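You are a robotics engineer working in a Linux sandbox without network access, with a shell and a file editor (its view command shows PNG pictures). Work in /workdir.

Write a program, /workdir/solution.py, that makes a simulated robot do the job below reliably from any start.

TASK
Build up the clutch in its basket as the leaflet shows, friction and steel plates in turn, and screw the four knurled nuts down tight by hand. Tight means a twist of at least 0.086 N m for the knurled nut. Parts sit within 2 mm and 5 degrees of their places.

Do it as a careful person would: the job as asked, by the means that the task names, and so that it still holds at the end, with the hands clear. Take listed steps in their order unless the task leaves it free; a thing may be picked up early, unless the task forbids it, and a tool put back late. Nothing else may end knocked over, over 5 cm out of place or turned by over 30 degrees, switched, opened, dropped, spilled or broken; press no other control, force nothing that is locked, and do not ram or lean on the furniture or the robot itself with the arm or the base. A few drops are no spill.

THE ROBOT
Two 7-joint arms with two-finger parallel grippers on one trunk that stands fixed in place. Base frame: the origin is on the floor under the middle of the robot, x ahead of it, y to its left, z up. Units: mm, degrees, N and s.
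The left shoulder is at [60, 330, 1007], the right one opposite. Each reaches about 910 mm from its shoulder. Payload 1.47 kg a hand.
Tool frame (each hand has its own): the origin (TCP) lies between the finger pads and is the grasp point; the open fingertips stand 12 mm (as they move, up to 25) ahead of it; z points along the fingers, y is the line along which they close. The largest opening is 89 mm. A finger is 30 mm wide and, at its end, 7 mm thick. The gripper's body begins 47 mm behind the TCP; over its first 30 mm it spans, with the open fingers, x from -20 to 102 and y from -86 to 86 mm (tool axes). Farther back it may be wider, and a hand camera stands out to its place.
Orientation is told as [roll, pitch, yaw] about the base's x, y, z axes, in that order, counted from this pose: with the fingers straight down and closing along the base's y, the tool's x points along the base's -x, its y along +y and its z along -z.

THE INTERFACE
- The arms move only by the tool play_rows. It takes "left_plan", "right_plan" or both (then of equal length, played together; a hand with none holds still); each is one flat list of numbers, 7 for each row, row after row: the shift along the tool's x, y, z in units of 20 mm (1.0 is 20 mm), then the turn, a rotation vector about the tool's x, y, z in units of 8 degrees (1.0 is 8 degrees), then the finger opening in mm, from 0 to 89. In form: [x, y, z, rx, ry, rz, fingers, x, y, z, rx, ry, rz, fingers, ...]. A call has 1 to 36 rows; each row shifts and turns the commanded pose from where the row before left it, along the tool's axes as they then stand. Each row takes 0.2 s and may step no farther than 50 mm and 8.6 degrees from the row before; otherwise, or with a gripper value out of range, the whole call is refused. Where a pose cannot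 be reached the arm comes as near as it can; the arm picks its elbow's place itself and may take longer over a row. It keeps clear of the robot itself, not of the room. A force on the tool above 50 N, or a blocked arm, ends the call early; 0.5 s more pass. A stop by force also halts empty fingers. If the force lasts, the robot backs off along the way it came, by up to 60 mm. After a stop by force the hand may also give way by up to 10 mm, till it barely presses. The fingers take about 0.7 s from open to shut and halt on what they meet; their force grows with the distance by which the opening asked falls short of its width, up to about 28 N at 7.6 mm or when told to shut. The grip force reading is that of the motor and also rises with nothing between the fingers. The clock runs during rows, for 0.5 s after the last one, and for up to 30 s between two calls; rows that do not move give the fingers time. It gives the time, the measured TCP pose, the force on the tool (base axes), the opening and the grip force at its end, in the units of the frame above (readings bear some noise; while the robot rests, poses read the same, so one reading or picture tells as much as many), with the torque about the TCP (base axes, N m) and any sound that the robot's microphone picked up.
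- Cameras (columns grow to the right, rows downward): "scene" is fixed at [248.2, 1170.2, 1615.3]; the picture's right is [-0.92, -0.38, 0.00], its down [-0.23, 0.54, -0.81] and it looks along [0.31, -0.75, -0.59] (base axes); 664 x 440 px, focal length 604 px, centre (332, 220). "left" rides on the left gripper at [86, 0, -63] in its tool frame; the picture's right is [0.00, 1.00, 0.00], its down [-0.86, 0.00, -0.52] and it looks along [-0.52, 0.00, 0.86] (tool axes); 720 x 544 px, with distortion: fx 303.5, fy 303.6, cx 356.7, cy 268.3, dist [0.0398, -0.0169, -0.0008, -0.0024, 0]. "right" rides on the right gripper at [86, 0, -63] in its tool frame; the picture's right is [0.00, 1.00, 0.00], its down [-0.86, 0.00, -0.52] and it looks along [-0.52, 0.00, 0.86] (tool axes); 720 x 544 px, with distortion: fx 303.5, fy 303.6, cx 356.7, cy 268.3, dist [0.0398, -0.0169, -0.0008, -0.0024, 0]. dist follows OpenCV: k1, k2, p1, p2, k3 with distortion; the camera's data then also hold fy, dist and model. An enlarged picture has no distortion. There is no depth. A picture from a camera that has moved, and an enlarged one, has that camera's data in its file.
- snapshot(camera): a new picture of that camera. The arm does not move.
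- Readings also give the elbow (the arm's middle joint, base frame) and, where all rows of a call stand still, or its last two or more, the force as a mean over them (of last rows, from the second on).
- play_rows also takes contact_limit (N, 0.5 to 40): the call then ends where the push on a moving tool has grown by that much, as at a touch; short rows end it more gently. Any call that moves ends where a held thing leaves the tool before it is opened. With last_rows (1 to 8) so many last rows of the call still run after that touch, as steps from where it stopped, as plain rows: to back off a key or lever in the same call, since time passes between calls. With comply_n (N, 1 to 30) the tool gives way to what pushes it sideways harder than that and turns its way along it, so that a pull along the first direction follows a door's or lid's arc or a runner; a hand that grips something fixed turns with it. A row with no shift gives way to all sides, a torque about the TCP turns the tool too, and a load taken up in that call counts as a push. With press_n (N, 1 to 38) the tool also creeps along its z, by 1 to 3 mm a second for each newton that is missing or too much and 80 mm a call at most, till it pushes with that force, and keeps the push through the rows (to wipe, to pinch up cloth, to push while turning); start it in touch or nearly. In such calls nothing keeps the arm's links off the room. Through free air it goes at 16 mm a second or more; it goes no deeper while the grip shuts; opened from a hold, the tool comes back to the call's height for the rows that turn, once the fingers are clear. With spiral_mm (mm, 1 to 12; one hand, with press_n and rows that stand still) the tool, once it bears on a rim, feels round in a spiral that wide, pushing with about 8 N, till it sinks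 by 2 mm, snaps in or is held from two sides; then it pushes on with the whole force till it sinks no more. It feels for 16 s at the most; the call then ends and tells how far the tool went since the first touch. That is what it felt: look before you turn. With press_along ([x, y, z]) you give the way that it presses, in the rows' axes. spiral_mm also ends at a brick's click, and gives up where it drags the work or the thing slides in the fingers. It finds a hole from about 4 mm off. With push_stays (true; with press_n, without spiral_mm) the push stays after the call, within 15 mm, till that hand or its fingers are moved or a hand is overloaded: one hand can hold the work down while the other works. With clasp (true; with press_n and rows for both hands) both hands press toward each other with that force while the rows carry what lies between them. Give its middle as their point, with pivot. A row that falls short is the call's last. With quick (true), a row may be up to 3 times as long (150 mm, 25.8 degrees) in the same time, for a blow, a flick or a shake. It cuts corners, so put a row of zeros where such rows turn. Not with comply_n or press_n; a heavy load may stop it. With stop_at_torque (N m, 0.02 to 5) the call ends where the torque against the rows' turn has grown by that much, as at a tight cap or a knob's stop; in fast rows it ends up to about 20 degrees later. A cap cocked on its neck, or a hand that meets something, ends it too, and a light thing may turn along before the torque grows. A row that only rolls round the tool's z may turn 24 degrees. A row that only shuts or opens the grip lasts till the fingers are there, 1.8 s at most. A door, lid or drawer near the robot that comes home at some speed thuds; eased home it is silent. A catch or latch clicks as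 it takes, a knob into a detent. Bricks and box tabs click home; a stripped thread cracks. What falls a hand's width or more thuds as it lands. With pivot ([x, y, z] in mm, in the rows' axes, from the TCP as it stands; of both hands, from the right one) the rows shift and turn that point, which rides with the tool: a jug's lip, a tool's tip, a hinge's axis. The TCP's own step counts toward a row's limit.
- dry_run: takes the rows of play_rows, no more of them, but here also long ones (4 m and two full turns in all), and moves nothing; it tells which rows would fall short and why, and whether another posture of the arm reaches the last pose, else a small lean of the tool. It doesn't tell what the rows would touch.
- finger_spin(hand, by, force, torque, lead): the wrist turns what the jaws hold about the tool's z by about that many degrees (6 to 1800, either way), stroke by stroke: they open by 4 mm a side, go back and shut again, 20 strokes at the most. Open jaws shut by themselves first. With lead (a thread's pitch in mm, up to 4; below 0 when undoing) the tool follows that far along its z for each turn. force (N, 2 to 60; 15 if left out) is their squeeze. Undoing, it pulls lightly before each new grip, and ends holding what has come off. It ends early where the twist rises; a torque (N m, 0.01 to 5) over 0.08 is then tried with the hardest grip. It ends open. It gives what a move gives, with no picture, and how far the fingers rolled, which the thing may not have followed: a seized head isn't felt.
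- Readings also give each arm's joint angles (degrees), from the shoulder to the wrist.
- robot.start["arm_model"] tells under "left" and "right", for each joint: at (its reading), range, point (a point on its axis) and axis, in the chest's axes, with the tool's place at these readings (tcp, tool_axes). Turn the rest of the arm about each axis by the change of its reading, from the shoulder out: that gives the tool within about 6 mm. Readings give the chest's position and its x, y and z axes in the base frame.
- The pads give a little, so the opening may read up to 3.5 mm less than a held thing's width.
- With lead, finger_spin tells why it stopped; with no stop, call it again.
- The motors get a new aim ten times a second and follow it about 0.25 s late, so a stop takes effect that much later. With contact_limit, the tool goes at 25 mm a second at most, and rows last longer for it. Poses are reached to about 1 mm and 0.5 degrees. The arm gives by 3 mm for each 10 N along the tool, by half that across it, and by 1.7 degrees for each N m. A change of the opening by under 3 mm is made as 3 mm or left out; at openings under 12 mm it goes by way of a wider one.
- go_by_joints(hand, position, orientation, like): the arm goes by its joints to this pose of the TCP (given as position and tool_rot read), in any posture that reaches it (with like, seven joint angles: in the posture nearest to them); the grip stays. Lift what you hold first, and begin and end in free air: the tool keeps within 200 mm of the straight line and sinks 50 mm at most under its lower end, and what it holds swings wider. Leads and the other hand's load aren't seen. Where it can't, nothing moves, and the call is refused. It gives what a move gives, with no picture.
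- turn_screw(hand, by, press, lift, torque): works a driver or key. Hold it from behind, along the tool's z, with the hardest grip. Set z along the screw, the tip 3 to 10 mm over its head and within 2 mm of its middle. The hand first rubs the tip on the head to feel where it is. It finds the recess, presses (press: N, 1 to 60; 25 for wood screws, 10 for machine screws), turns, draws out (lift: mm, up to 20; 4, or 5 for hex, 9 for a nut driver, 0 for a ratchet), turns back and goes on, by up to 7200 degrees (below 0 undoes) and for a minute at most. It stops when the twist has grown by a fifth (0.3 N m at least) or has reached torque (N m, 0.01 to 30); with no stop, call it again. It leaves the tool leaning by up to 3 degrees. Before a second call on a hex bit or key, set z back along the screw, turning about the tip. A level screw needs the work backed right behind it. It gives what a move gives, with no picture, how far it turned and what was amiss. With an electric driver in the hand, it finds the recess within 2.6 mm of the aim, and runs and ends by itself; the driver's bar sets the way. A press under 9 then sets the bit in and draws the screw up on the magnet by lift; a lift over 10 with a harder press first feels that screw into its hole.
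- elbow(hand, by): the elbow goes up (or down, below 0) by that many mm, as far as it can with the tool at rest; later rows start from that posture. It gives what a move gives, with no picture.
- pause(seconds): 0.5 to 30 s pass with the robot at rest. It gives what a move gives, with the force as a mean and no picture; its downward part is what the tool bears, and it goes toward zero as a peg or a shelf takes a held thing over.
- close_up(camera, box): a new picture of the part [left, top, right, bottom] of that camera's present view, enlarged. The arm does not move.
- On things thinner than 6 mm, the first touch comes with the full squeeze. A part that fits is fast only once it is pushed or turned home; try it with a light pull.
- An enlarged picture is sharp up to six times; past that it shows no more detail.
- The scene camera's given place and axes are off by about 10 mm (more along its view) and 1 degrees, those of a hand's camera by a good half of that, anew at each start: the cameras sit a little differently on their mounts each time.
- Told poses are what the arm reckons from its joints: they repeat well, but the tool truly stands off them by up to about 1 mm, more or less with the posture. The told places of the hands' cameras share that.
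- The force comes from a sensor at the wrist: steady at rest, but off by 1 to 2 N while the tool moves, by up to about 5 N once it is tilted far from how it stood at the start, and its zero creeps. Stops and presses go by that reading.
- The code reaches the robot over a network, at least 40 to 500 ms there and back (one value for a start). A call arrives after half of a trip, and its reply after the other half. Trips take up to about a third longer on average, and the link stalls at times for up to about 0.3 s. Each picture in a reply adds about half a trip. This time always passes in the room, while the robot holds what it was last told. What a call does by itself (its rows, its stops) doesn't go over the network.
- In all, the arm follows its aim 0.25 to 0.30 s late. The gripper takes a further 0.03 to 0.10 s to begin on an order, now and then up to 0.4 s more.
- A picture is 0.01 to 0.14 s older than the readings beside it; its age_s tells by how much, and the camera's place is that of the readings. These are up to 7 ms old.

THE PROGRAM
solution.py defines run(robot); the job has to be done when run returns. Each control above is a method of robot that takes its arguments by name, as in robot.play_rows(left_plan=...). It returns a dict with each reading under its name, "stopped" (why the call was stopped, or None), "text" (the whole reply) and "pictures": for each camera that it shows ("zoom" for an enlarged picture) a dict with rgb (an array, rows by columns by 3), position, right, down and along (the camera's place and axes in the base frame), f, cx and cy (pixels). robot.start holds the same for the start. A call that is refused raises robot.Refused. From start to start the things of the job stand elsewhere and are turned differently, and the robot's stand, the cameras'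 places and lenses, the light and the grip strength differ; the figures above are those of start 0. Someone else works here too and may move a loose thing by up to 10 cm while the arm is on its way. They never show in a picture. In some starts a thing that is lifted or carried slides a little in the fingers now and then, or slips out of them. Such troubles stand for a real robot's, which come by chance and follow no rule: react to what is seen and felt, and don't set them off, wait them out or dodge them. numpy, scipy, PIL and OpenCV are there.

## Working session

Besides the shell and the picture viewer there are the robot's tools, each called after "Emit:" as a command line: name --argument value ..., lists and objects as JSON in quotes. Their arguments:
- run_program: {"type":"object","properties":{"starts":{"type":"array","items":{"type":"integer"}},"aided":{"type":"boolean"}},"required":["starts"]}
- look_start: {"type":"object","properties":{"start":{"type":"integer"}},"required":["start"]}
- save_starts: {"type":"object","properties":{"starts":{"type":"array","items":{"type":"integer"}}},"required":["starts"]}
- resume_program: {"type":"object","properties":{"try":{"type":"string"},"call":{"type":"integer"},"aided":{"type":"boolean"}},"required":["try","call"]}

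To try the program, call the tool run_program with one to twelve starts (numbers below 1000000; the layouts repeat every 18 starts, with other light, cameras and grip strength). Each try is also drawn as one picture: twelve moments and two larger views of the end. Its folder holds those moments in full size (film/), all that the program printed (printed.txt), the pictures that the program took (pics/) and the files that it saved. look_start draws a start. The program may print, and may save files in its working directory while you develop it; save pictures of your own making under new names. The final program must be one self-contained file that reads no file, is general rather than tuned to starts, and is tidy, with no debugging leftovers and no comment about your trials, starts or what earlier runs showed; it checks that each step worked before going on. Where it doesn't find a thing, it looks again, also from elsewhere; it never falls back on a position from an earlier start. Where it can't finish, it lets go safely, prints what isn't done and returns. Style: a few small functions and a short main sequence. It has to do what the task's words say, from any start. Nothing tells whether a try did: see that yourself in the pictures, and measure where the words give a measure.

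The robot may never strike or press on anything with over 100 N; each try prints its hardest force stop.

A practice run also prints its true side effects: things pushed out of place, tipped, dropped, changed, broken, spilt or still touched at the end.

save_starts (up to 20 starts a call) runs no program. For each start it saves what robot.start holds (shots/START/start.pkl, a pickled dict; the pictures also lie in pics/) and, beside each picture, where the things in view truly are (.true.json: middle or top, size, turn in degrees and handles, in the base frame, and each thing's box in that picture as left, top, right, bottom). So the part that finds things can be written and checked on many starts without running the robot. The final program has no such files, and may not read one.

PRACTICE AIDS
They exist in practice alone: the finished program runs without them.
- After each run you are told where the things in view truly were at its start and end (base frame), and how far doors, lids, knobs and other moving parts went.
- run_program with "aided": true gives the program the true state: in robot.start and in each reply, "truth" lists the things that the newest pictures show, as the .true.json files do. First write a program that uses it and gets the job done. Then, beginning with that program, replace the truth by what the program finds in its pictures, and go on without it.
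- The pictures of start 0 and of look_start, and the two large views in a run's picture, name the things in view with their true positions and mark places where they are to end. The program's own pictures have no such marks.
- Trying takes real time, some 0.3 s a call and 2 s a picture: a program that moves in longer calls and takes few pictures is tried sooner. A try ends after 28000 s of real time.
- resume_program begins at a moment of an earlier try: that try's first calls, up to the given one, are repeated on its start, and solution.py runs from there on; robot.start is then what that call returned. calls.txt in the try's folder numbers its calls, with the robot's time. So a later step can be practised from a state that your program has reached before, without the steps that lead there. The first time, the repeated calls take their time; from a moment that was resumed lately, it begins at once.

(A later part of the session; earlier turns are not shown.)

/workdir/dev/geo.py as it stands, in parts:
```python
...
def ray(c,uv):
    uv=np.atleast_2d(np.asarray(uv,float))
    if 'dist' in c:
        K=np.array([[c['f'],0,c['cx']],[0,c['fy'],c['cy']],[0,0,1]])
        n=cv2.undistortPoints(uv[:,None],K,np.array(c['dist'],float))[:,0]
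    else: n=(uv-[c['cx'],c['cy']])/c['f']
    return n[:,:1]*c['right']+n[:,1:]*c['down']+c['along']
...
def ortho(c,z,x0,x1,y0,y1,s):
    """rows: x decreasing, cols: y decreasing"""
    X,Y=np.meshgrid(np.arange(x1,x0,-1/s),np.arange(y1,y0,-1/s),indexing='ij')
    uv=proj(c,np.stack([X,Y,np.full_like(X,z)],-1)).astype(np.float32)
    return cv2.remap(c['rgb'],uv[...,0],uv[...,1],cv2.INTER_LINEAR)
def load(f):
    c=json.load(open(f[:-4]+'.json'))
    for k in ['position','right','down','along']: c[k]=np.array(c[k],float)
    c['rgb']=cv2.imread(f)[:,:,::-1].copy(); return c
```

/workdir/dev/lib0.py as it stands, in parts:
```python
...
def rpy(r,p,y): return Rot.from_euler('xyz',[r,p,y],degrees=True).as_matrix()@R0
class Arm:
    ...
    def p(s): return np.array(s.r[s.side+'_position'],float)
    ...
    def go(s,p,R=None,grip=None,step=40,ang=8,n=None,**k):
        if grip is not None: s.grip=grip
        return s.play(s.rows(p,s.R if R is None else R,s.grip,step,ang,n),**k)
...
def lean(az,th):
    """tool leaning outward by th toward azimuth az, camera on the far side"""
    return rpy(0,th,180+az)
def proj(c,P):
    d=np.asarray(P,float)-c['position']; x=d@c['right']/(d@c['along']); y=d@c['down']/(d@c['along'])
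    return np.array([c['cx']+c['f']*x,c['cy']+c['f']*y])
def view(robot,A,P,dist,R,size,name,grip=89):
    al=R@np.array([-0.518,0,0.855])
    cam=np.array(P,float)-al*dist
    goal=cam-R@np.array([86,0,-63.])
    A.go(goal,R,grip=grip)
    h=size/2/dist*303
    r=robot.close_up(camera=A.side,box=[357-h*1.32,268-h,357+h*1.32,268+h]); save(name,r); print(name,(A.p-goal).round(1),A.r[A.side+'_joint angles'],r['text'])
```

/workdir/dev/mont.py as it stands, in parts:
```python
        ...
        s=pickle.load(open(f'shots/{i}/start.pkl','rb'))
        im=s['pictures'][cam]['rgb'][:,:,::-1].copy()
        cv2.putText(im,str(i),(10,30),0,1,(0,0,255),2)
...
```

Emit:
run_program --starts '[0]'

```text
start 0: the program ran to its end; ended at 50 s after 43 calls; force stops 0; side effects: none; picture: runs/005_start0/film.png
truly, at the start (base frame, mm): clutch hub middle [611.0, 217.0, 769.0], turned -83.0 degrees; friction plate middle [602.0, 371.0, 751.0], turned -72.0 degrees; steel plate middle [618.0, -57.0, 750.0], turned -90.0 degrees; friction plate middle [612.0, 510.0, 751.0], turned -72.0 degrees; steel plate middle [602.0, -196.0, 750.0], turned -76.0 degrees; friction plate middle [745.0, 360.0, 751.0], turned -72.0 degrees; steel plate middle [761.0, -74.0, 750.0], turned -62.0 degrees; friction plate middle [756.0, 500.0, 751.0], turned -72.0 degrees; pressure plate middle [745.0, -213.0, 760.0], turned -87.0 degrees; clutch lifter middle [653.0, 83.0, 755.0], turned -88.0 degrees; clutch spring middle [654.0, 43.0, 770.0], turned -88.0 degrees; clutch spring middle [695.0, 124.0, 770.0], turned -88.0 degrees; clutch spring middle [697.0, 84.0, 770.0], turned -88.0 degrees; clutch spring middle [698.0, 44.0, 770.0], turned -88.0 degrees;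 knurled nut middle [607.0, 121.0, 765.0], turned -178.0 degrees; knurled nut middle [609.0, 81.0, 765.0], turned -178.0 degrees
truly, at the end (base frame, mm): clutch hub middle [611.0, 217.0, 769.0], turned -83.0 degrees; friction plate middle [602.0, 371.0, 751.0], turned -72.0 degrees; steel plate middle [618.0, -57.0, 750.0], turned -90.0 degrees; friction plate middle [612.0, 510.0, 751.0], turned -72.0 degrees; steel plate middle [602.0, -196.0, 750.0], turned -76.0 degrees; friction plate middle [745.0, 360.0, 751.0], turned -72.0 degrees; steel plate middle [761.0, -74.0, 750.0], turned -62.0 degrees; friction plate middle [756.0, 500.0, 751.0], turned -72.0 degrees; pressure plate middle [745.0, -213.0, 760.0], turned -87.0 degrees; clutch lifter middle [653.0, 83.0, 755.0], turned -88.0 degrees; clutch spring middle [654.0, 43.0, 770.0], turned -88.0 degrees; clutch spring middle [695.0, 124.0, 770.0], turned -88.0 degrees; clutch spring middle [697.0, 84.0, 770.0], turned -88.0 degrees; clutch spring middle [698.0, 44.0, 770.0], turned -88.0 degrees; knurled nut middle [607.0, 121.0, 765.0], turned -178.0 degrees; knurled nut middle [609.0, 81.0, 765.0], turned -178.0 degrees
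[ 519.9  599.6 1130.4] 88.7 0.0
[ 519.9  599.7 1130.3] 60.0 0.0
[ 520.2  599.9 1130.5] 16.5 0.0
[ 519.7  600.7 1130.5] 0.0 21.6
[ 520.3  600.4 1129.7] [40.4, 29.8, -75.7, 82.5, -8.6, 84.5, -6.3]
[ 519.5  600.1 1129.7] [40.2, 29.5, -75.6, 82.4, -8.4, 84.8, -6.4]
clock: 30.4
left_position: [600.6, 300.4, 999.3]
left_tool_rot: [-0.3, -0.2, 167.0]
left_force: [-0.2, 0.1, 0.4]
left_moment: [-0.01, -0.03, 0.01]
left_gripper_width: 88.4
left_grip_force: 0.1
left_joint angles: [50.2, 20.7, -55.8, 95.0, 17.4, 73.9, -21.8]
left_elbow: [177.2, 256.9, 1271.0]
right_position: [373.9, -116.6, 1100.2]
right_tool_rot: [0.0, 0.0, -0.1]
right_force: [-0.3, 0.1, -0.1]
right_moment: [-0.02, -0.04, -0.01]
right_gripper_width: 88.7
right_grip_force: 0.0
right_joint angles: [54.8, -19.7, -16.6, 113.9, -5.5, 85.1, -140.4]
right_elbow: [43.2, -381.0, 1299.9]
left joints allow a turn about the tool's z of: [160.0, -220.0]
chest position: [-0.0, 0.0, 1007.1]
chest axes: [[1.0, 0.0, 0.0001], [0.0, 1.0, 0.0], [-0.0001, 0.0, 1.0]]
0 left hand would fall short: row 11, 12 (row 11: the arm is stretched; short by 12.0 mm and 0.0 degrees; no clear posture reaches the last pose from here; it does with the tool turned by [16.0, -25.0, 0.0] degrees about the base axes)
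5 every row is in reach
10 every row is in reach
15 every row is in reach
20 every row is in reach
b1 [-0.3  0.5 -0.5] [46.8, 36.2, -41.0, 94.1, 41.9, 30.7, -26.4] 2.90 times; it has an f, cx and cy of its own
b2 [ 0.7 -0.2  0.2] [38.2, 47.1, -41.0, 69.9, 36.2, 54.1, -17.3] 2.90 times; it has an f, cx and cy of its own
b3 [ 0.2 -0.1  0.7] [22.6, 39.5, -25.1, 77.5, 48.8, 54.0, -73.4] 2.90 times; it has an f, cx and cy of its own
b4 [-0.2  0.2  0.2] [60.3, 54.4, -61.8, 79.9, 32.6, 46.7, 31.0] 2.90 times; it has an f, cx and cy of its own
b5 [-0.2  0.5 -0.7] [3.3, 29.1, 11.9, 129.0, 6.1, -37.9, -9.4] 2.90 times; it has an f, cx and cy of its own
b6 [0.1 0.5 0.6] [2.5, 50.0, 11.2, 127.4, -2.1, -76.4, -8.5] 2.90 times; it has an f, cx and cy of its own
b7 [ 1.  -0.3 -0. ] [20.2, 31.7, -8.1, 97.5, 10.8, 20.4, -7.9] 9.01 times; it has an f, cx and cy of its own
```

```bash
cd /workdir; cat > dev/show.py <<'E'
import sys,pickle,cv2,numpy as np
run=sys.argv[1]; cols=int(sys.argv[2]); ims=[]
for n in sys.argv[3:]:
    r=pickle.load(open(f'{run}/{n}.pkl','rb')); p=r['pictures'] if 'pictures' in r else {'a':r}; c=p.get('zoom') or list(p.values())[0]
    im=np.zeros((546,720,3),np.uint8); a=c['rgb'][:546,:720,::-1]; im[:a.shape[0],:a.shape[1]]=a
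    cv2.putText(im,n,(5,20),0,.7,(0,0,255),2); ims.append(im)
while len(ims)%cols: ims.append(ims[0]*0)
cv2.imwrite('dev/show.png',np.vstack([np.hstack(ims[i:i+cols]) for i in range(0,len(ims),cols)]))
E
python3 dev/show.py runs/005_start0 2 b1 b3 b5 b6 b7 b2; cp dev/show.png dev/s2.png; python3 dev/show.py runs/005_start0 3 fx89 fx60 fx16 fx0 fy89 fy16 own89 own16 own0
```

```text
(no output)
```

View /workdir/dev/show.png

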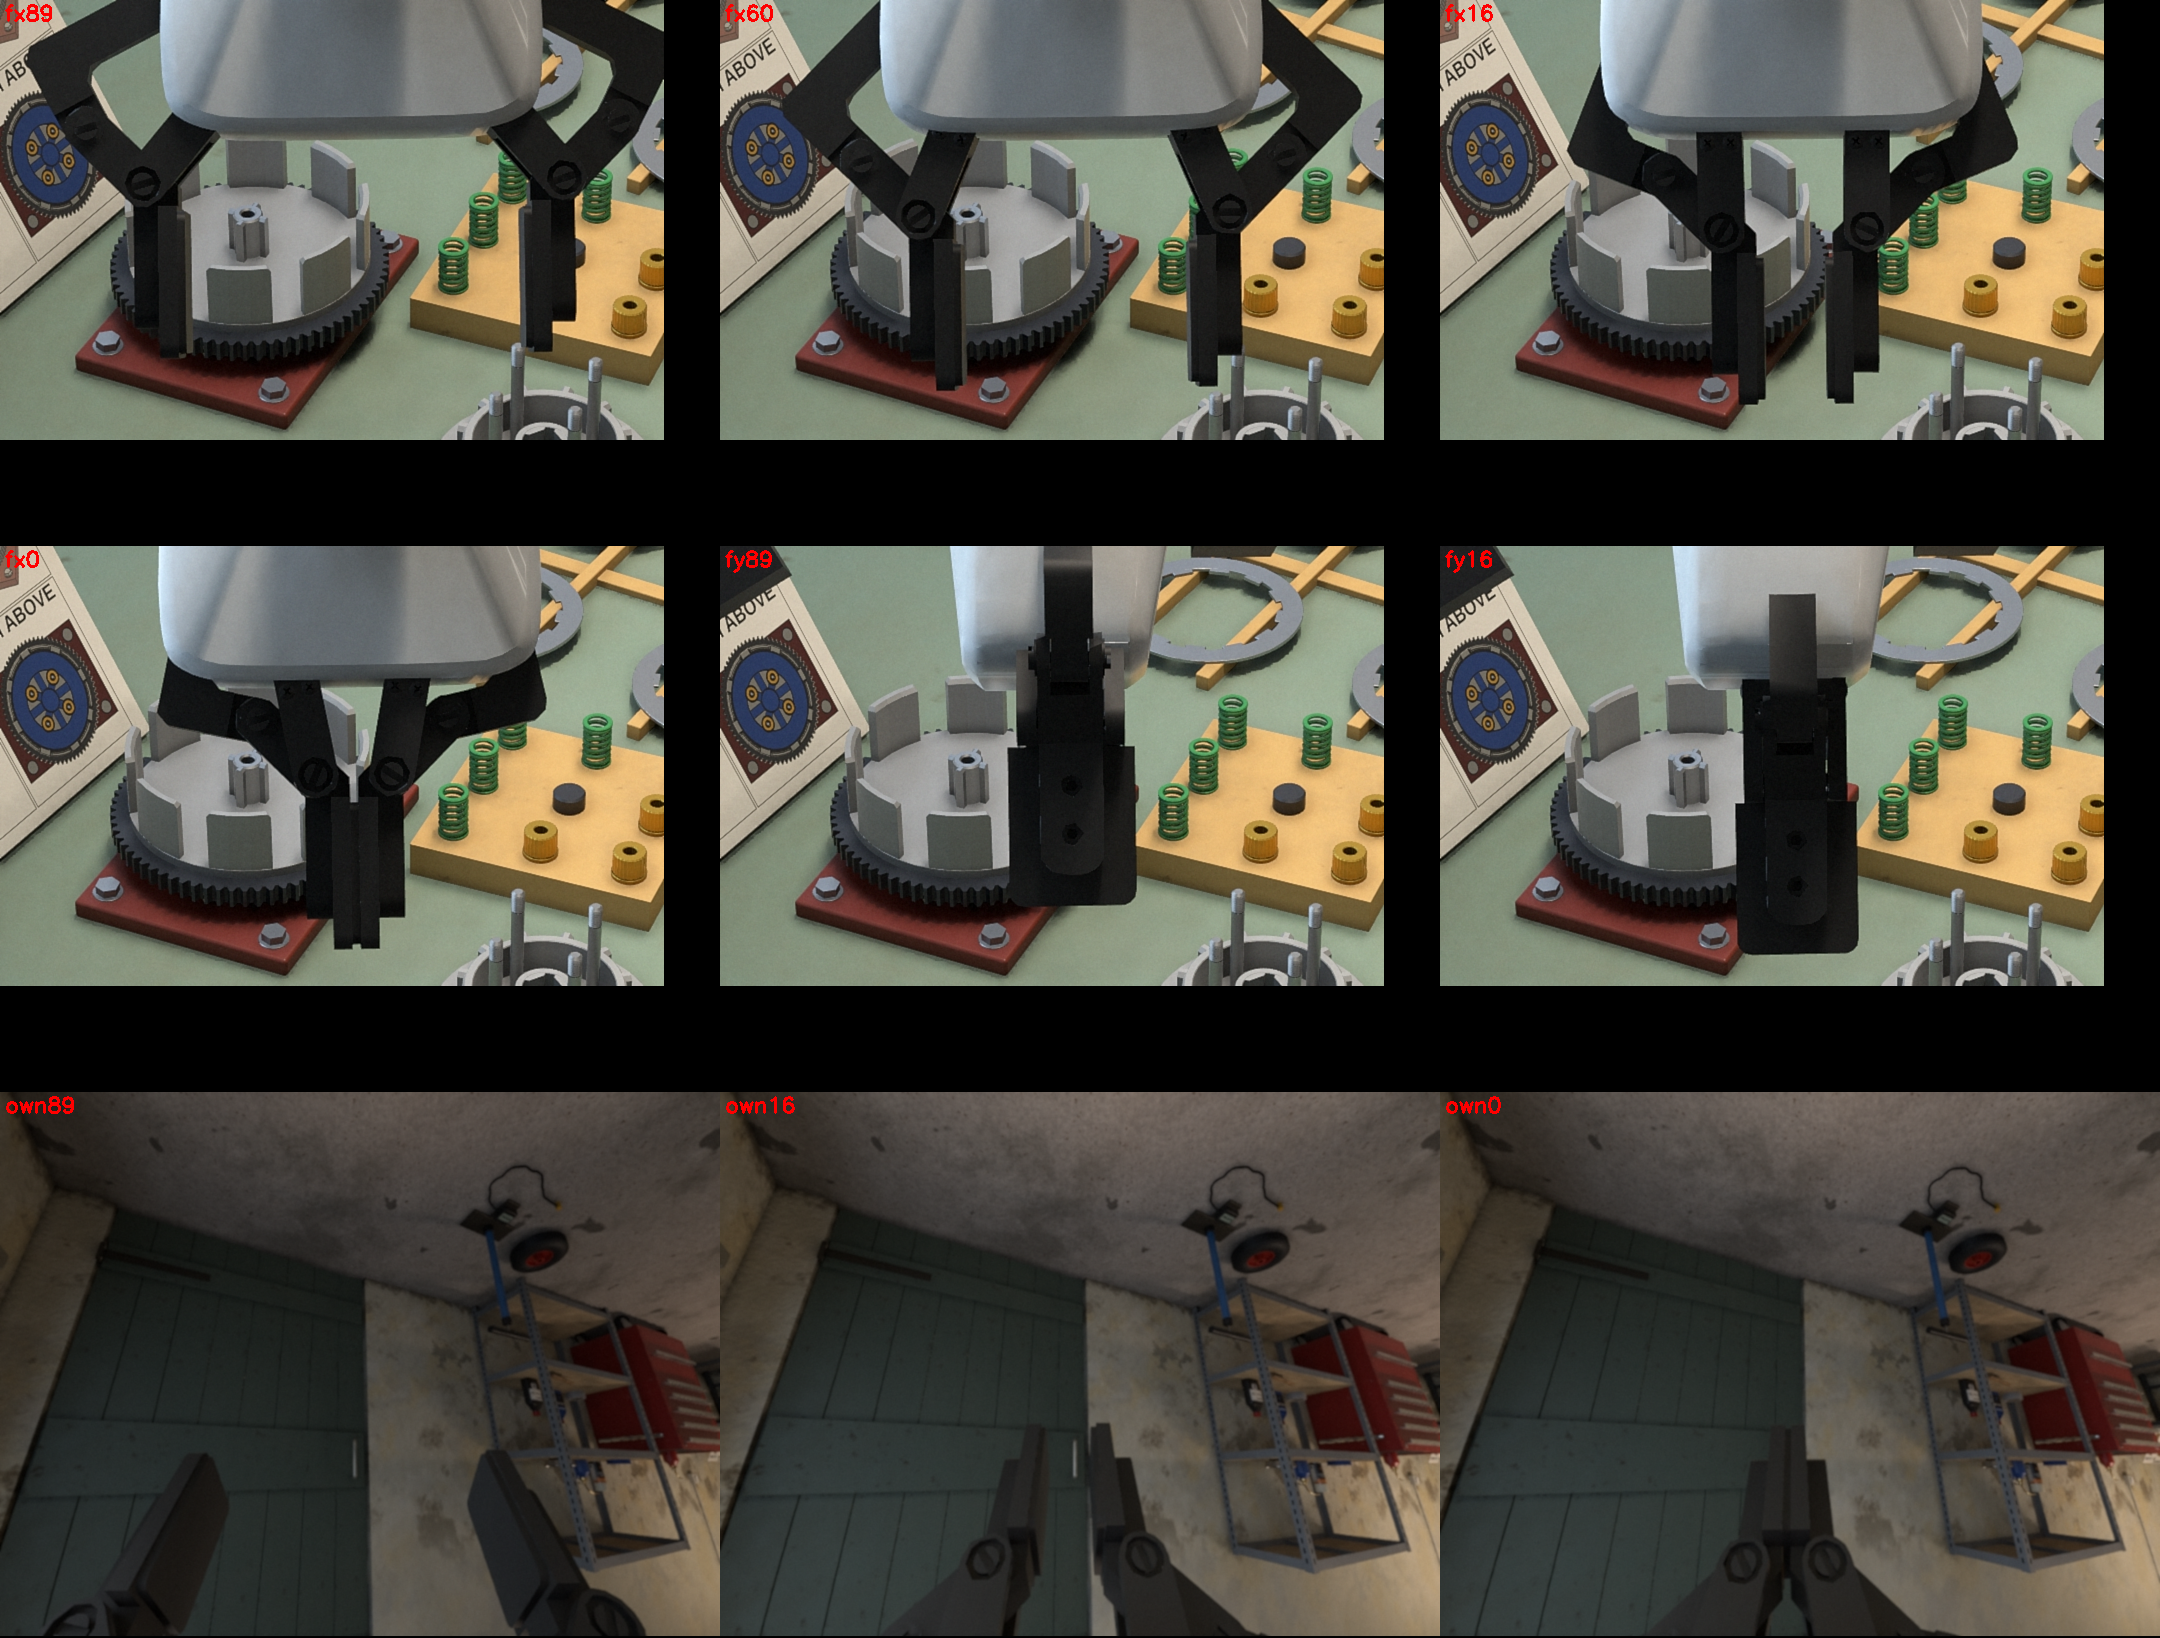

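View /workdir/dev/s2.png

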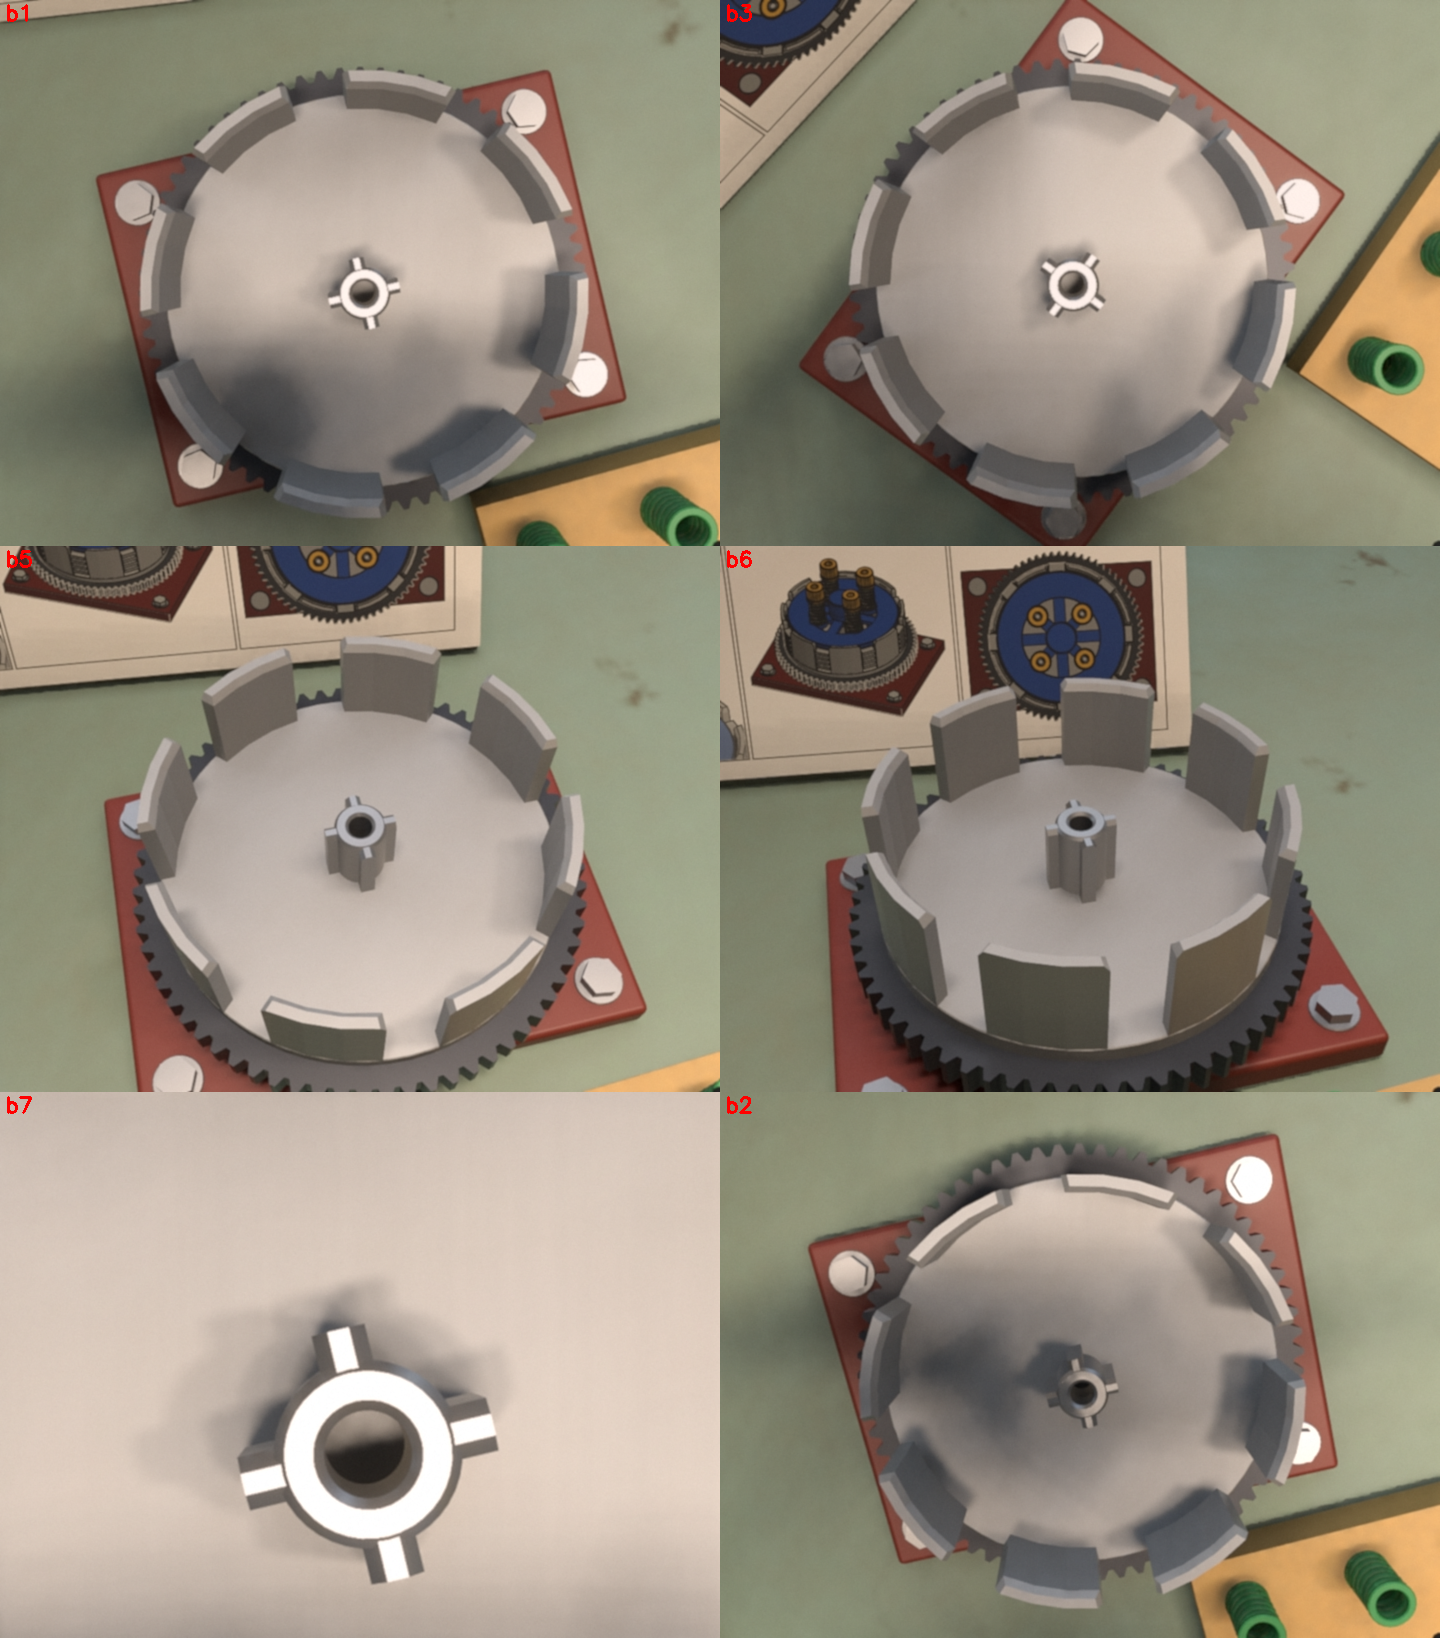

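```bash
cd /workdir; cat dev/lib0.py > solution.py; cat >> solution.py <<'E'
def run(robot):
    L=Arm(robot,'left'); Rr=Arm(robot,'right')
    L.go([520,330,1050],rpy(0,0,85)); L.go([600,300,1000],lean(-13,0),grip=89)
    def many(A,P,name,size,az0,views,dist=220):
        for i,(az,th) in enumerate(views): view(robot,A,P,dist,lean(az0+az,th),size,f'{name}{i}')
    many(L,[780,165,785],'b',150,-13,[(0,31),(0,20),(-50,31),(50,31),(0,55),(0,80),(40,55),(-40,55)])
    many(L,[611,217,765],'h',125,-13,[(0,31),(0,0),(-70,20),(70,20),(0,55),(0,65)])
    many(L,[602,371,751],'f',135,0,[(0,31),(0,0),(-70,10),(70,10),(0,55)])
    many(L,[653,83,765],'k',130,-20,[(0,31),(0,0),(-60,10),(60,10),(0,60)])
    view(robot,L,[609,81,768],160,lean(-20,31),40,'n0'); view(robot,L,[609,81,768],160,lean(-20,-20),40,'n1')
    view(robot,L,[697,84,775],160,lean(-20,31),40,'sp0'); view(robot,L,[697,84,775],160,lean(-20,65),40,'sp1')
    many(L,[618,-57,750],'s',125,-35,[(0,31),(0,10),(-50,25),(50,25),(0,55)])
    L.go([600,350,1000],lean(0,0))
    Rr.go([520,-300,1050],rpy(0,0,-85)); Rr.go([600,-300,1000],lean(10,0))
    many(Rr,[745,-213,755],'p',125,10,[(0,31),(0,10),(-50,31),(50,31),(0,60)])
    many(Rr,[602,-196,750],'t',125,10,[(0,31),(0,0),(-60,10),(60,10),(0,55)])
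E
```

```text
(no output)
```

Emit:
run_program --starts '[0]'

```text
start 0: the program ran to its end; ended at 135 s after 91 calls; force stops 0; side effects: none; picture: runs/006_start0/film.png
truly, at the start (base frame, mm): clutch hub middle [611.0, 217.0, 769.0], turned -83.0 degrees; friction plate middle [602.0, 371.0, 751.0], turned -72.0 degrees; steel plate middle [618.0, -57.0, 750.0], turned -90.0 degrees; friction plate middle [612.0, 510.0, 751.0], turned -72.0 degrees; steel plate middle [602.0, -196.0, 750.0], turned -76.0 degrees; friction plate middle [745.0, 360.0, 751.0], turned -72.0 degrees; steel plate middle [761.0, -74.0, 750.0], turned -62.0 degrees; friction plate middle [756.0, 500.0, 751.0], turned -72.0 degrees; pressure plate middle [745.0, -213.0, 760.0], turned -87.0 degrees; clutch lifter middle [653.0, 83.0, 755.0], turned -88.0 degrees; clutch spring middle [654.0, 43.0, 770.0], turned -88.0 degrees; clutch spring middle [695.0, 124.0, 770.0], turned -88.0 degrees; clutch spring middle [697.0, 84.0, 770.0], turned -88.0 degrees; clutch spring middle [698.0, 44.0, 770.0], turned -88.0 degrees; knurled nut middle [607.0, 121.0, 765.0], turned -178.0 degrees; knurled nut middle [609.0, 81.0, 765.0], turned -178.0 degrees
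truly, at the end (base frame, mm): clutch hub middle [611.0, 217.0, 769.0], turned -83.0 degrees; friction plate middle [602.0, 371.0, 751.0], turned -72.0 degrees; steel plate middle [618.0, -57.0, 750.0], turned -90.0 degrees; friction plate middle [612.0, 510.0, 751.0], turned -72.0 degrees; steel plate middle [602.0, -196.0, 750.0], turned -76.0 degrees; friction plate middle [745.0, 360.0, 751.0], turned -72.0 degrees; steel plate middle [761.0, -74.0, 750.0], turned -62.0 degrees; friction plate middle [756.0, 500.0, 751.0], turned -72.0 degrees; pressure plate middle [745.0, -213.0, 760.0], turned -87.0 degrees; clutch lifter middle [653.0, 83.0, 755.0], turned -88.0 degrees; clutch spring middle [654.0, 43.0, 770.0], turned -88.0 degrees; clutch spring middle [695.0, 124.0, 770.0], turned -88.0 degrees; clutch spring middle [697.0, 84.0, 770.0], turned -88.0 degrees; clutch spring middle [698.0, 44.0, 770.0], turned -88.0 degrees; knurled nut middle [607.0, 121.0, 765.0], turned -178.0 degrees; knurled nut middle [609.0, 81.0, 765.0], turned -178.0 degrees
its own
k2 [-10.6   8.2  -3.1] [30.9, 75.7, -81.1, 23.6, -97.8, -84.1, 158.0] 3.06 times; it has an f, cx and cy of its own
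k3 [-15.5  -0.7  -3.8] [36.7, 76.9, -89.4, 34.2, -91.6, -85.4, 156.6] 3.06 times; it has an f, cx and cy of its own
k4 [ 0.3  0.5 -0.4] [87.2, 78.0, -80.5, 141.1, -27.1, -67.8, 84.9] 3.06 times; it has an f, cx and cy of its own
n0 [-0.1 -0.5  0. ] [76.2, 64.6, -81.9, 111.6, -82.9, -56.3, 117.3] 7.21 times; it has an f, cx and cy of its own
n1 [-29.5  11.   -4.7] [34.9, 80.5, -79.2, 26.9, -102.8, -88.4, 168.6] 7.21 times; it has an f, cx and cy of its own
sp0 [-0.4 -0.5 -0.2] [54.6, 61.6, -67.2, 82.8, -98.3, -51.0, 130.4] 7.21 times; it has an f, cx and cy of its own
sp1 [0.1 0.1 0.3] [71.7, 74.5, -62.4, 126.8, -10.7, -62.7, 66.3] 7.21 times; it has an f, cx and cy of its own
s0 [ 0.5 -0.   0.2] [65.9, 54.5, -62.3, 80.8, -108.3, -49.4, 134.0] 3.18 times; it has an f, cx and cy of its own
s1 [-22.5  16.   -3.6] [50.0, 70.3, -65.9, 39.7, -112.7, -70.0, 158.1] 3.18 times; it has an f, cx and cy of its own
s2 [-9.9 -7.9 -1.1] [39.0, 74.1, -63.7, 26.3, -104.6, -75.7, 137.7] 3.18 times; it has an f, cx and cy of its own
s3 [ 5.7 12.4 -0.2] [57.0, 80.2, -95.9, 42.9, -90.5, -77.1, 175.6] 3.18 times; it has an f, cx and cy of its own
s4 [0.3 0.4 0.5] [91.5, 89.2, -88.2, 126.0, -35.7, -72.1, 100.2] 3.18 times; it has an f, cx and cy of its own
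p0 [-1.   1.1 -0.4] [30.2, 27.3, -20.0, 110.7, 28.9, 14.0, -21.6] 3.18 times; it has an f, cx and cy of its own
p1 [ 0.5 -0.7  0.7] [24.6, 45.8, -23.6, 70.3, 20.4, 57.8, -10.8] 3.18 times; it has an f, cx and cy of its own
p2 [-0.2  0.2 -0.1] [59.7, 47.7, -52.8, 93.5, 14.1, 37.6, 53.3] 3.18 times; it has an f, cx and cy of its own
p3 [-0.3  0.8  1. ] [-12.4, 35.2, 16.5, 91.9, 26.6, 41.1, -78.6] 3.18 times; it has an f, cx and cy of its own
p4 [-0.2 -0.2 -1.4] [-46.7, 79.9, 78.5, 128.6, 27.6, -66.2, -85.7] 3.18 times; it has an f, cx and cy of its own
t0 [ 0.6  1.  -0.6] [-41.5, 66.2, 91.6, 120.9, 80.4, -69.4, -103.9] 3.18 times; it has an f, cx and cy of its own
t1 [-8.1 -2.3 -0.5] [4.8, 77.9, 82.5, 23.6, 101.0, -95.0, -161.5] 3.18 times; it has an f, cx and cy of its own
t2 [-0.2 -0.2  0.5] [-5.4, 65.9, 65.9, 56.3, 113.3, -86.0, -85.1] 3.18 times; it has an f, cx and cy of its own
t3 [-0.7 -1.5  0.6] [-18.4, 84.3, 103.4, 68.7, 89.4, -94.6, -175.1] 3.18 times; it has an f, cx and cy of its own
t4 [-0.4  0.1  0. ] [-49.9, 80.4, 82.5, 151.7, 32.5, -84.0, -79.3] 3.18 times; it has an f, cx and cy of its own
```

```bash
cd /workdir; head -20 runs/006_start0/printed.txt | cut -c1-90; cat > dev/ba.py <<'E'
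import sys; sys.path.insert(0,'dev')
from geo import *
from lib0 import rpy
from scipy.spatial.transform import Rotation as Rot
def get(run,n,side='left'):
    r=pickle.load(open(f'{run}/{n}.pkl','rb')); c=r['pictures']['zoom']
    return r,c
if __name__=='__main__':
    for n in ['b0','b1','b5','h0','f2']:
        r,c=get('runs/006_start0',n)
        print([k for k in r.keys()][:8])
        if 'left_position' in r:
            R=rpy(*r['left_tool_rot']); p=np.array(r['left_position'])
            print(R.T@(c['position']-p), R.T@c['right'],R.T@c['down'],R.T@c['along'],c['f'],c['cx'],c['cy'])
        else: print(c['position'],c['right'],c['down'],c['along'])
E
python3 dev/ba.py
```

```text
b0 [-0.7  0.4  0.1] [45.0, 36.2, -37.2, 96.8, 42.7, 26.6, -28.1] 2.66 times; it has an f, 
b1 [ 0.6 -0.4  0.6] [39.4, 45.7, -39.3, 76.0, 35.6, 48.7, -18.1] 2.66 times; it has an f, 
b2 [ 0.6 -0.1 -0. ] [15.6, 42.8, -18.2, 74.0, 48.0, 57.3, -84.2] 2.66 times; it has an f, 
b3 [-0.2 -0.  -0. ] [60.8, 60.8, -64.2, 75.4, 32.3, 51.7, 44.1] 2.66 times; it has an f, c
b4 [ 0.5 -0.6 -0.8] [5.5, 30.1, 9.8, 124.8, 7.0, -29.8, -9.6] 2.66 times; it has an f, cx 
b5 [-0.7  0.6  0.8] [2.3, 54.1, 11.9, 123.5, -2.1, -76.6, -9.8] 2.66 times; it has an f, c
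b6 [ 0.9  0.5 -0.2] [26.0, 59.5, 20.8, 64.4, 95.4, -61.6, -70.8] 2.66 times; it has an f, 
b7 [ 0.2  0.1 -0.2] [-56.2, 64.8, 68.0, 106.7, -21.7, 13.3, -54.5] 2.66 times; it has an f
h0 [-0.9  0.9  0.8] [-26.2, 4.2, 36.3, 141.9, -7.3, 3.5, 3.6] 3.18 times; it has an f, cx 
h1 [ 0.7 -0.8 -0.3] [-13.0, 31.0, 30.7, 92.2, -17.2, 62.0, 9.3] 3.18 times; it has an f, c
h2 [-0.3 -0.9 -0. ] [-43.8, 28.9, 53.9, 108.6, -4.9, 49.1, -74.7] 3.18 times; it has an f,
h3 [ 0.4  0.7 -0. ] [4.7, 18.7, 16.2, 108.5, -31.1, 53.0, 96.4] 3.18 times; it has an f, c
h4 [-0.6  0.1  0.1] [66.7, 33.1, -64.3, 158.3, -25.3, -57.7, 35.9] 3.18 times; it has an f
h5 [ 0.3 -0.3  0.2] [60.3, 48.7, -53.0, 159.0, -10.8, -79.6, 37.9] 3.18 times; it has an f
f0 [ 0.2 -0.6 -0.9] [37.9, 22.3, -60.0, 122.4, -114.0, -29.7, 110.4] 2.95 times; it has an
f1 [-5.   0.6  0.7] [11.6, 69.1, -62.7, 41.6, -123.1, -87.0, 155.5] 2.95 times; it has an 
f2 [-0.3  0.7 -0.1] [11.4, 57.8, -48.7, 59.5, -129.5, -80.0, 77.8] 2.95 times; it has an f
f3 [-0.2 -1.9  0. ] [31.5, 84.9, -104.0, 75.5, -90.7, -94.7, 175.7] 2.95 times; it has an 
f4 [-0.5  0.7  0.2] [59.3, 79.4, -82.2, 154.3, -32.9, -86.2, 76.8] 2.95 times; it has an f
k0 [ 0.  -0.7  1.8] [67.5, 67.1, -87.3, 94.5, -88.3, -64.9, 128.0] 3.06 times; it has an f
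['stopped', 'text', '2.66 times; it has an f, cx and cy of its own', 'pictures']
[ 780.3  164.9 1005.2] [-2.271e-01 -9.739e-01 -5.000e-04] [-9.739e-01  2.271e-01  5.000e-04] [-3.e-04  6.e-04 -1.e+00]
['stopped', 'text', '2.66 times; it has an f, cx and cy of its own', 'pictures']
[ 822.1  155.1 1001.9] [-0.2197 -0.9755 -0.0036] [-0.9589  0.2152  0.1849] [-0.1796  0.0441 -0.9828]
['stopped', 'text', '2.66 times; it has an f, cx and cy of its own', 'pictures']
[617.9 202.2 930.5] [-0.2258 -0.9741 -0.0026] [-0.6392  0.1501 -0.7543] [ 0.7352 -0.1686 -0.6565]
['stopped', 'text', '3.18 times; it has an f, cx and cy of its own', 'pictures']
[610.9 217.4 985.9] [-0.2251 -0.9744  0.0025] [-0.9744  0.2251 -0.0011] [ 6.0e-04 -2.7e-03 -1.0e+00]
['stopped', 'text', '2.95 times; it has an f, cx and cy of its own', 'pictures']
[629.5 296.2 956.2] [-0.9404 -0.3401  0.0029] [-0.3163  0.8773  0.3609] [-0.1253  0.3385 -0.9326]
```

```bash
cd /workdir; cat > dev/ba.py <<'E'
import sys; sys.path.insert(0,'dev')
from geo import *
from scipy.spatial.transform import Rotation as Rot
from scipy.optimize import least_squares
import itertools
def get(run,n):
    return pickle.load(open(f'{run}/{n}.pkl','rb'))['pictures']['zoom']
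def fix(c,d,e=None):
    A=np.column_stack([c['right'],c['down'],c['along']])
    u,_,vt=np.linalg.svd(A); A=u@vt
    p=c['position']+A@d[:3]; A=A@Rot.from_rotvec(d[3:6],degrees=True).as_matrix()
    if e is not None: p=p+e[:3]; A=Rot.from_rotvec(e[3:6],degrees=True).as_matrix()@A
    return {**c,'position':p,'right':A[:,0],'down':A[:,1],'along':A[:,2]}
def epi(a,b,ua,ub):
    ra,rb=ray(a,ua),ray(b,ub); n=np.cross(ra,rb); n/=np.linalg.norm(n,axis=1)[:,None]
    return n@(b['position']-a['position'])
if __name__=='__main__':
    run='runs/006_start0'
    sift=cv2.SIFT_create(contrastThreshold=0.01)
    groups={'b':8,'h':6,'f':5,'k':5,'s':5}
    pairs=[];C={}
    for g,n in groups.items():
        F={}
        for i in range(n):
            c=C[f'{g}{i}']=get(run,f'{g}{i}'); k,d=sift.detectAndCompute(cv2.cvtColor(c['rgb'],cv2.COLOR_RGB2GRAY),None)
            F[f'{g}{i}']=(np.array([x.pt for x in k]),d)
        for a,b in itertools.combinations(F,2):
            m=cv2.BFMatcher().knnMatch(F[a][1],F[b][1],k=2); m=[x for x,y in m if x.distance<.8*y.distance]
            if len(m)<5: continue
            ua=F[a][0][[x.queryIdx for x in m]]; ub=F[b][0][[x.trainIdx for x in m]]
            ok=abs(epi(C[a],C[b],ua,ub))<12
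            if ok.sum()>5: pairs.append((a,b,ua[ok],ub[ok]))
    def res(d):
        D={k:fix(c,d) for k,c in C.items()}
        return np.concatenate([epi(D[a],D[b],ua,ub) for a,b,ua,ub in pairs])
    d=np.zeros(6)
    for s in (3,1,.5,.3):
        d=least_squares(res,d,loss='cauchy',f_scale=s).x; print(d.round(2),np.median(abs(res(d))))
    D={k:fix(c,d) for k,c in C.items()}
    for a,b,ua,ub in pairs:
        e=epi(D[a],D[b],ua,ub); print(a,b,len(e),(abs(e)<1.5).sum(),np.median(e).round(2),end=' | ')
E
python3 dev/ba.py
```

```text
[  0.62   0.69 219.83   8.51  21.67  27.05] 0.4780858000017139
[  0.76   0.7  220.2    8.57  21.05  26.5 ] 0.4635397417357239
[  0.76   0.72 220.05   6.72  20.71  10.05] 0.45943922727799263
[  0.83   0.73 220.06   6.7   20.82   9.33] 0.45656818856258097
b0 b1 46 46 -0.14 | b0 b2 168 168 0.24 | b0 b3 144 144 -0.11 | b0 b4 23 23 0.97 | b0 b5 8 8 0.22 | b0 b6 16 16 0.04 | b0 b7 28 28 0.29 | b1 b2 30 28 -0.56 | b1 b3 23 19 -1.06 | b1 b4 14 6 1.52 | b1 b5 6 6 0.59 | b1 b6 11 11 -1.07 | b1 b7 13 0 2.01 | b2 b3 183 183 -0.03 | b2 b4 65 62 1.15 | b2 b5 21 21 0.41 | b2 b6 62 62 -0.5 | b2 b7 80 80 0.77 | b3 b4 74 74 0.07 | b3 b5 35 35 -0.18 | b3 b6 74 74 -0.12 | b3 b7 59 59 -0.52 | b4 b5 66 61 -1.28 | b4 b6 142 139 0.04 | b4 b7 123 123 0.44 | b5 b6 96 95 0.57 | b5 b7 86 86 -0.02 | b6 b7 180 180 -0.22 | h0 h1 19 19 -0.33 | h0 h2 45 45 1.05 | h0 h3 34 33 0.21 | h0 h4 23 23 -0.57 | h0 h5 28 28 -0.7 | h1 h2 9 4 -1.55 | h1 h3 12 12 -0.67 | h1 h4 18 18 -0.81 | h1 h5 17 17 -1.04 | h2 h3 17 17 0.62 | h2 h4 13 13 0.69 | h2 h5 20 20 0.93 | h3 h4 38 38 0.74 | h3 h5 21 19 0.7 | h4 h5 132 132 -0.11 | f0 f1 46 0 2.04 | f0 f2 37 36 0.24 | f0 f3 41 7 1.72 | f0 f4 49 49 -0.69 | f1 f2 50 50 -0.98 | f1 f3 82 23 1.56 | f1 f4 20 16 1.47 | f2 f3 32 32 1.21 | f2 f4 31 31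 0.85 | f3 f4 35 35 0.12 | k0 k1 46 25 1.27 | k0 k2 15 9 0.72 | k0 k3 23 15 -0.16 | k0 k4 10 6 -1.28 | k1 k2 138 20 -1.83 | k1 k3 194 19 -1.83 | k1 k4 14 14 0.03 | k2 k3 221 210 0.15 | k2 k4 16 11 -1.24 | k3 k4 12 12 -0.62 | s0 s1 74 74 0.09 | s0 s2 76 76 -0.32 | s0 s3 56 48 0.02 | s0 s4 16 16 0.78 | s1 s2 111 111 -0.18 | s1 s3 113 63 1.26 | s1 s4 13 13 0.79 | s2 s3 43 37 -0.19 | s2 s4 12 12 0.2 | s3 s4 13 13 0.27 | 
```

```bash
cd /workdir; python3 - <<'E'
import re
s=open('dev/ba.py').read()
s=s.replace("""    ra,rb=ray(a,ua),ray(b,ub); n=np.cross(ra,rb); n/=np.linalg.norm(n,axis=1)[:,None]
    return n@(b['position']-a['position'])""","""    ra,rb=ray(a,ua),ray(b,ub); t=b['position']-a['position']
    na=np.cross(t,ra); na/=np.linalg.norm(na,axis=1)[:,None]
    return 220*(na*rb).sum(1)""").replace(".8*y",".7*y")
s=s.replace("d=least_squares(res,d,loss","d=least_squares(lambda d:np.r_[res(d),d[:3]*.05],d,bounds=([-15]*3+[-2]*3,[15]*3+[2]*3),loss")
open('dev/ba.py','w').write(s)
E
python3 dev/ba.py
```

```text
[0.16 0.36 4.53 1.59 0.85 0.54] 0.48500119683000525
[0.17 0.37 5.93 1.62 0.89 0.84] 0.4851234330082291
[0.17 0.37 6.28 1.62 0.89 0.83] 0.48279076291694945
[0.17 0.37 6.3  1.62 0.89 0.79] 0.4794427656944399
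b0 b1 23 11 0.05 | b0 b2 97 88 0.29 | b0 b3 67 60 -0.47 | b0 b4 13 4 3.66 | b0 b6 6 2 -4.44 | b0 b7 8 3 -1.96 | b1 b2 7 4 1.17 | b1 b3 12 7 -0.79 | b2 b3 74 53 -0.2 | b2 b4 47 38 -0.18 | b2 b5 10 4 -0.62 | b2 b6 39 33 -0.24 | b2 b7 47 33 0.19 | b3 b4 52 28 0.07 | b3 b5 14 5 1.08 | b3 b6 43 30 -0.18 | b3 b7 31 25 0.23 | b4 b5 30 26 0.2 | b4 b6 99 79 -0.23 | b4 b7 84 73 0.26 | b5 b6 72 49 -0.22 | b5 b7 57 39 0.47 | b6 b7 140 105 0.2 | h0 h1 7 3 -0.32 | h0 h2 17 5 -3.95 | h0 h3 15 9 0.11 | h0 h4 11 3 -0.29 | h0 h5 10 6 -0.32 | h1 h4 10 1 9.98 | h1 h5 11 2 1.6 | h2 h3 8 1 -4.96 | h2 h4 10 1 -3.73 | h3 h4 15 6 0.16 | h3 h5 10 4 1.58 | h4 h5 91 77 -0.07 | f0 f1 21 13 -0.07 | f0 f2 19 10 0.42 | f0 f3 14 9 0.08 | f0 f4 31 24 0.18 | f1 f2 18 8 -0.53 | f1 f3 46 35 0.3 | f2 f3 18 7 0.63 | f2 f4 11 6 0.57 | f3 f4 10 8 0.35 | k0 k1 23 8 -0.41 | k0 k3 11 5 -1.01 | k1 k2 64 55 -0.25 | k1 k3 102 94 -0.09 | k2 k3 114 102 -0.15 | s0 s1 45 40 -0.16 | s0 s2 45 36 -0.06 | s0 s3 34 29 -0.19 | s1 s2 51 42 -0.1 | s1 s3 55 51 -0.07 | s1 s4 6 1 -1.19 | s2 s3 27 26 -0.06 | 
```

```bash
cd /workdir; cat > dev/prof.py <<'E'
import sys; sys.path.insert(0,'dev')
from ba import *
from scipy.ndimage import map_coordinates, maximum_filter
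from scipy.optimize import minimize
run='runs/006_start0'
def grads(c,s=0.8):
    im=cv2.GaussianBlur(c['rgb'].astype(np.float32),(0,0),s)
    c['gx']=cv2.Sobel(im,cv2.CV_32F,1,0)/8; c['gy']=cv2.Sobel(im,cv2.CV_32F,0,1)/8
    return c
def resp(c,P,T):
    uv=proj(c,P); t=proj(c,P+T*.1)-uv; t/=np.linalg.norm(t,axis=-1,keepdims=True)+1e-9
    u=uv[...,0].astype(np.float32).reshape(-1,P.shape[-2]); v=uv[...,1].astype(np.float32).reshape(u.shape)
    gx=cv2.remap(c['gx'],u,v,1).reshape(*P.shape[:-1],3); gy=cv2.remap(c['gy'],u,v,1).reshape(gx.shape)
    gn=np.linalg.norm(gx*t[...,1:2]-gy*t[...,0:1],axis=-1); gt=np.linalg.norm(gx*t[...,0:1]+gy*t[...,1:2],axis=-1)
    g=np.maximum(gn-2*gt,0)
    return g/(g+6)
a=np.linspace(0,2*np.pi,180,endpoint=False); U=np.stack([np.cos(a),np.sin(a),0*a],-1); T=np.stack([-np.sin(a),np.cos(a),0*a],-1)
def pmap(cs,xy,rs,zs):
    out=[]
    for z in zs:
        P=rs[:,None,None]*U+[*xy,z]
        out.append(np.mean([resp(c,P,T).mean(-1) for c in cs],0))
    return np.array(out)
def centre(c,xy,z,rs,span=3,step=.25):
    best=(0,)
    for st,sp in ((.5,span),(.1,.5)):
      x0=best[1] if len(best)>1 else xy
      for dx in np.arange(-sp,sp+.01,st):
        for dy in np.arange(-sp,sp+.01,st):
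            m=pmap([c],(x0[0]+dx,x0[1]+dy),rs,[z])[0]; s=np.sort(m)[-4:].sum()
            if s>best[0]: best=(s,(x0[0]+dx,x0[1]+dy),rs[m.argmax()])
    return best
d=np.array([0.17,0.37,6.3,1.62,0.89,0.79])
if __name__=='__main__':
    ims=[]
    for n,P,h in (('b0',(780,165,790),70),('h0',(611,217,765),56),('f0',(602,371,752),62),('s0',(618,-57,751),56)):
        c=fix(get(run,n),d); s=800/2/h
        im=ortho(c,P[2],P[0]-h,P[0]+h,P[1]-h,P[1]+h,s)[:800,:800].copy()
        cv2.drawMarker(im,(400,400),(255,0,0)); ims.append(im[:,:,::-1])
    cv2.imwrite('dev/o.png',np.vstack([np.hstack(ims[:2]),np.hstack(ims[2:])]))
E
python3 dev/prof.py
```

```text
(no output)
```

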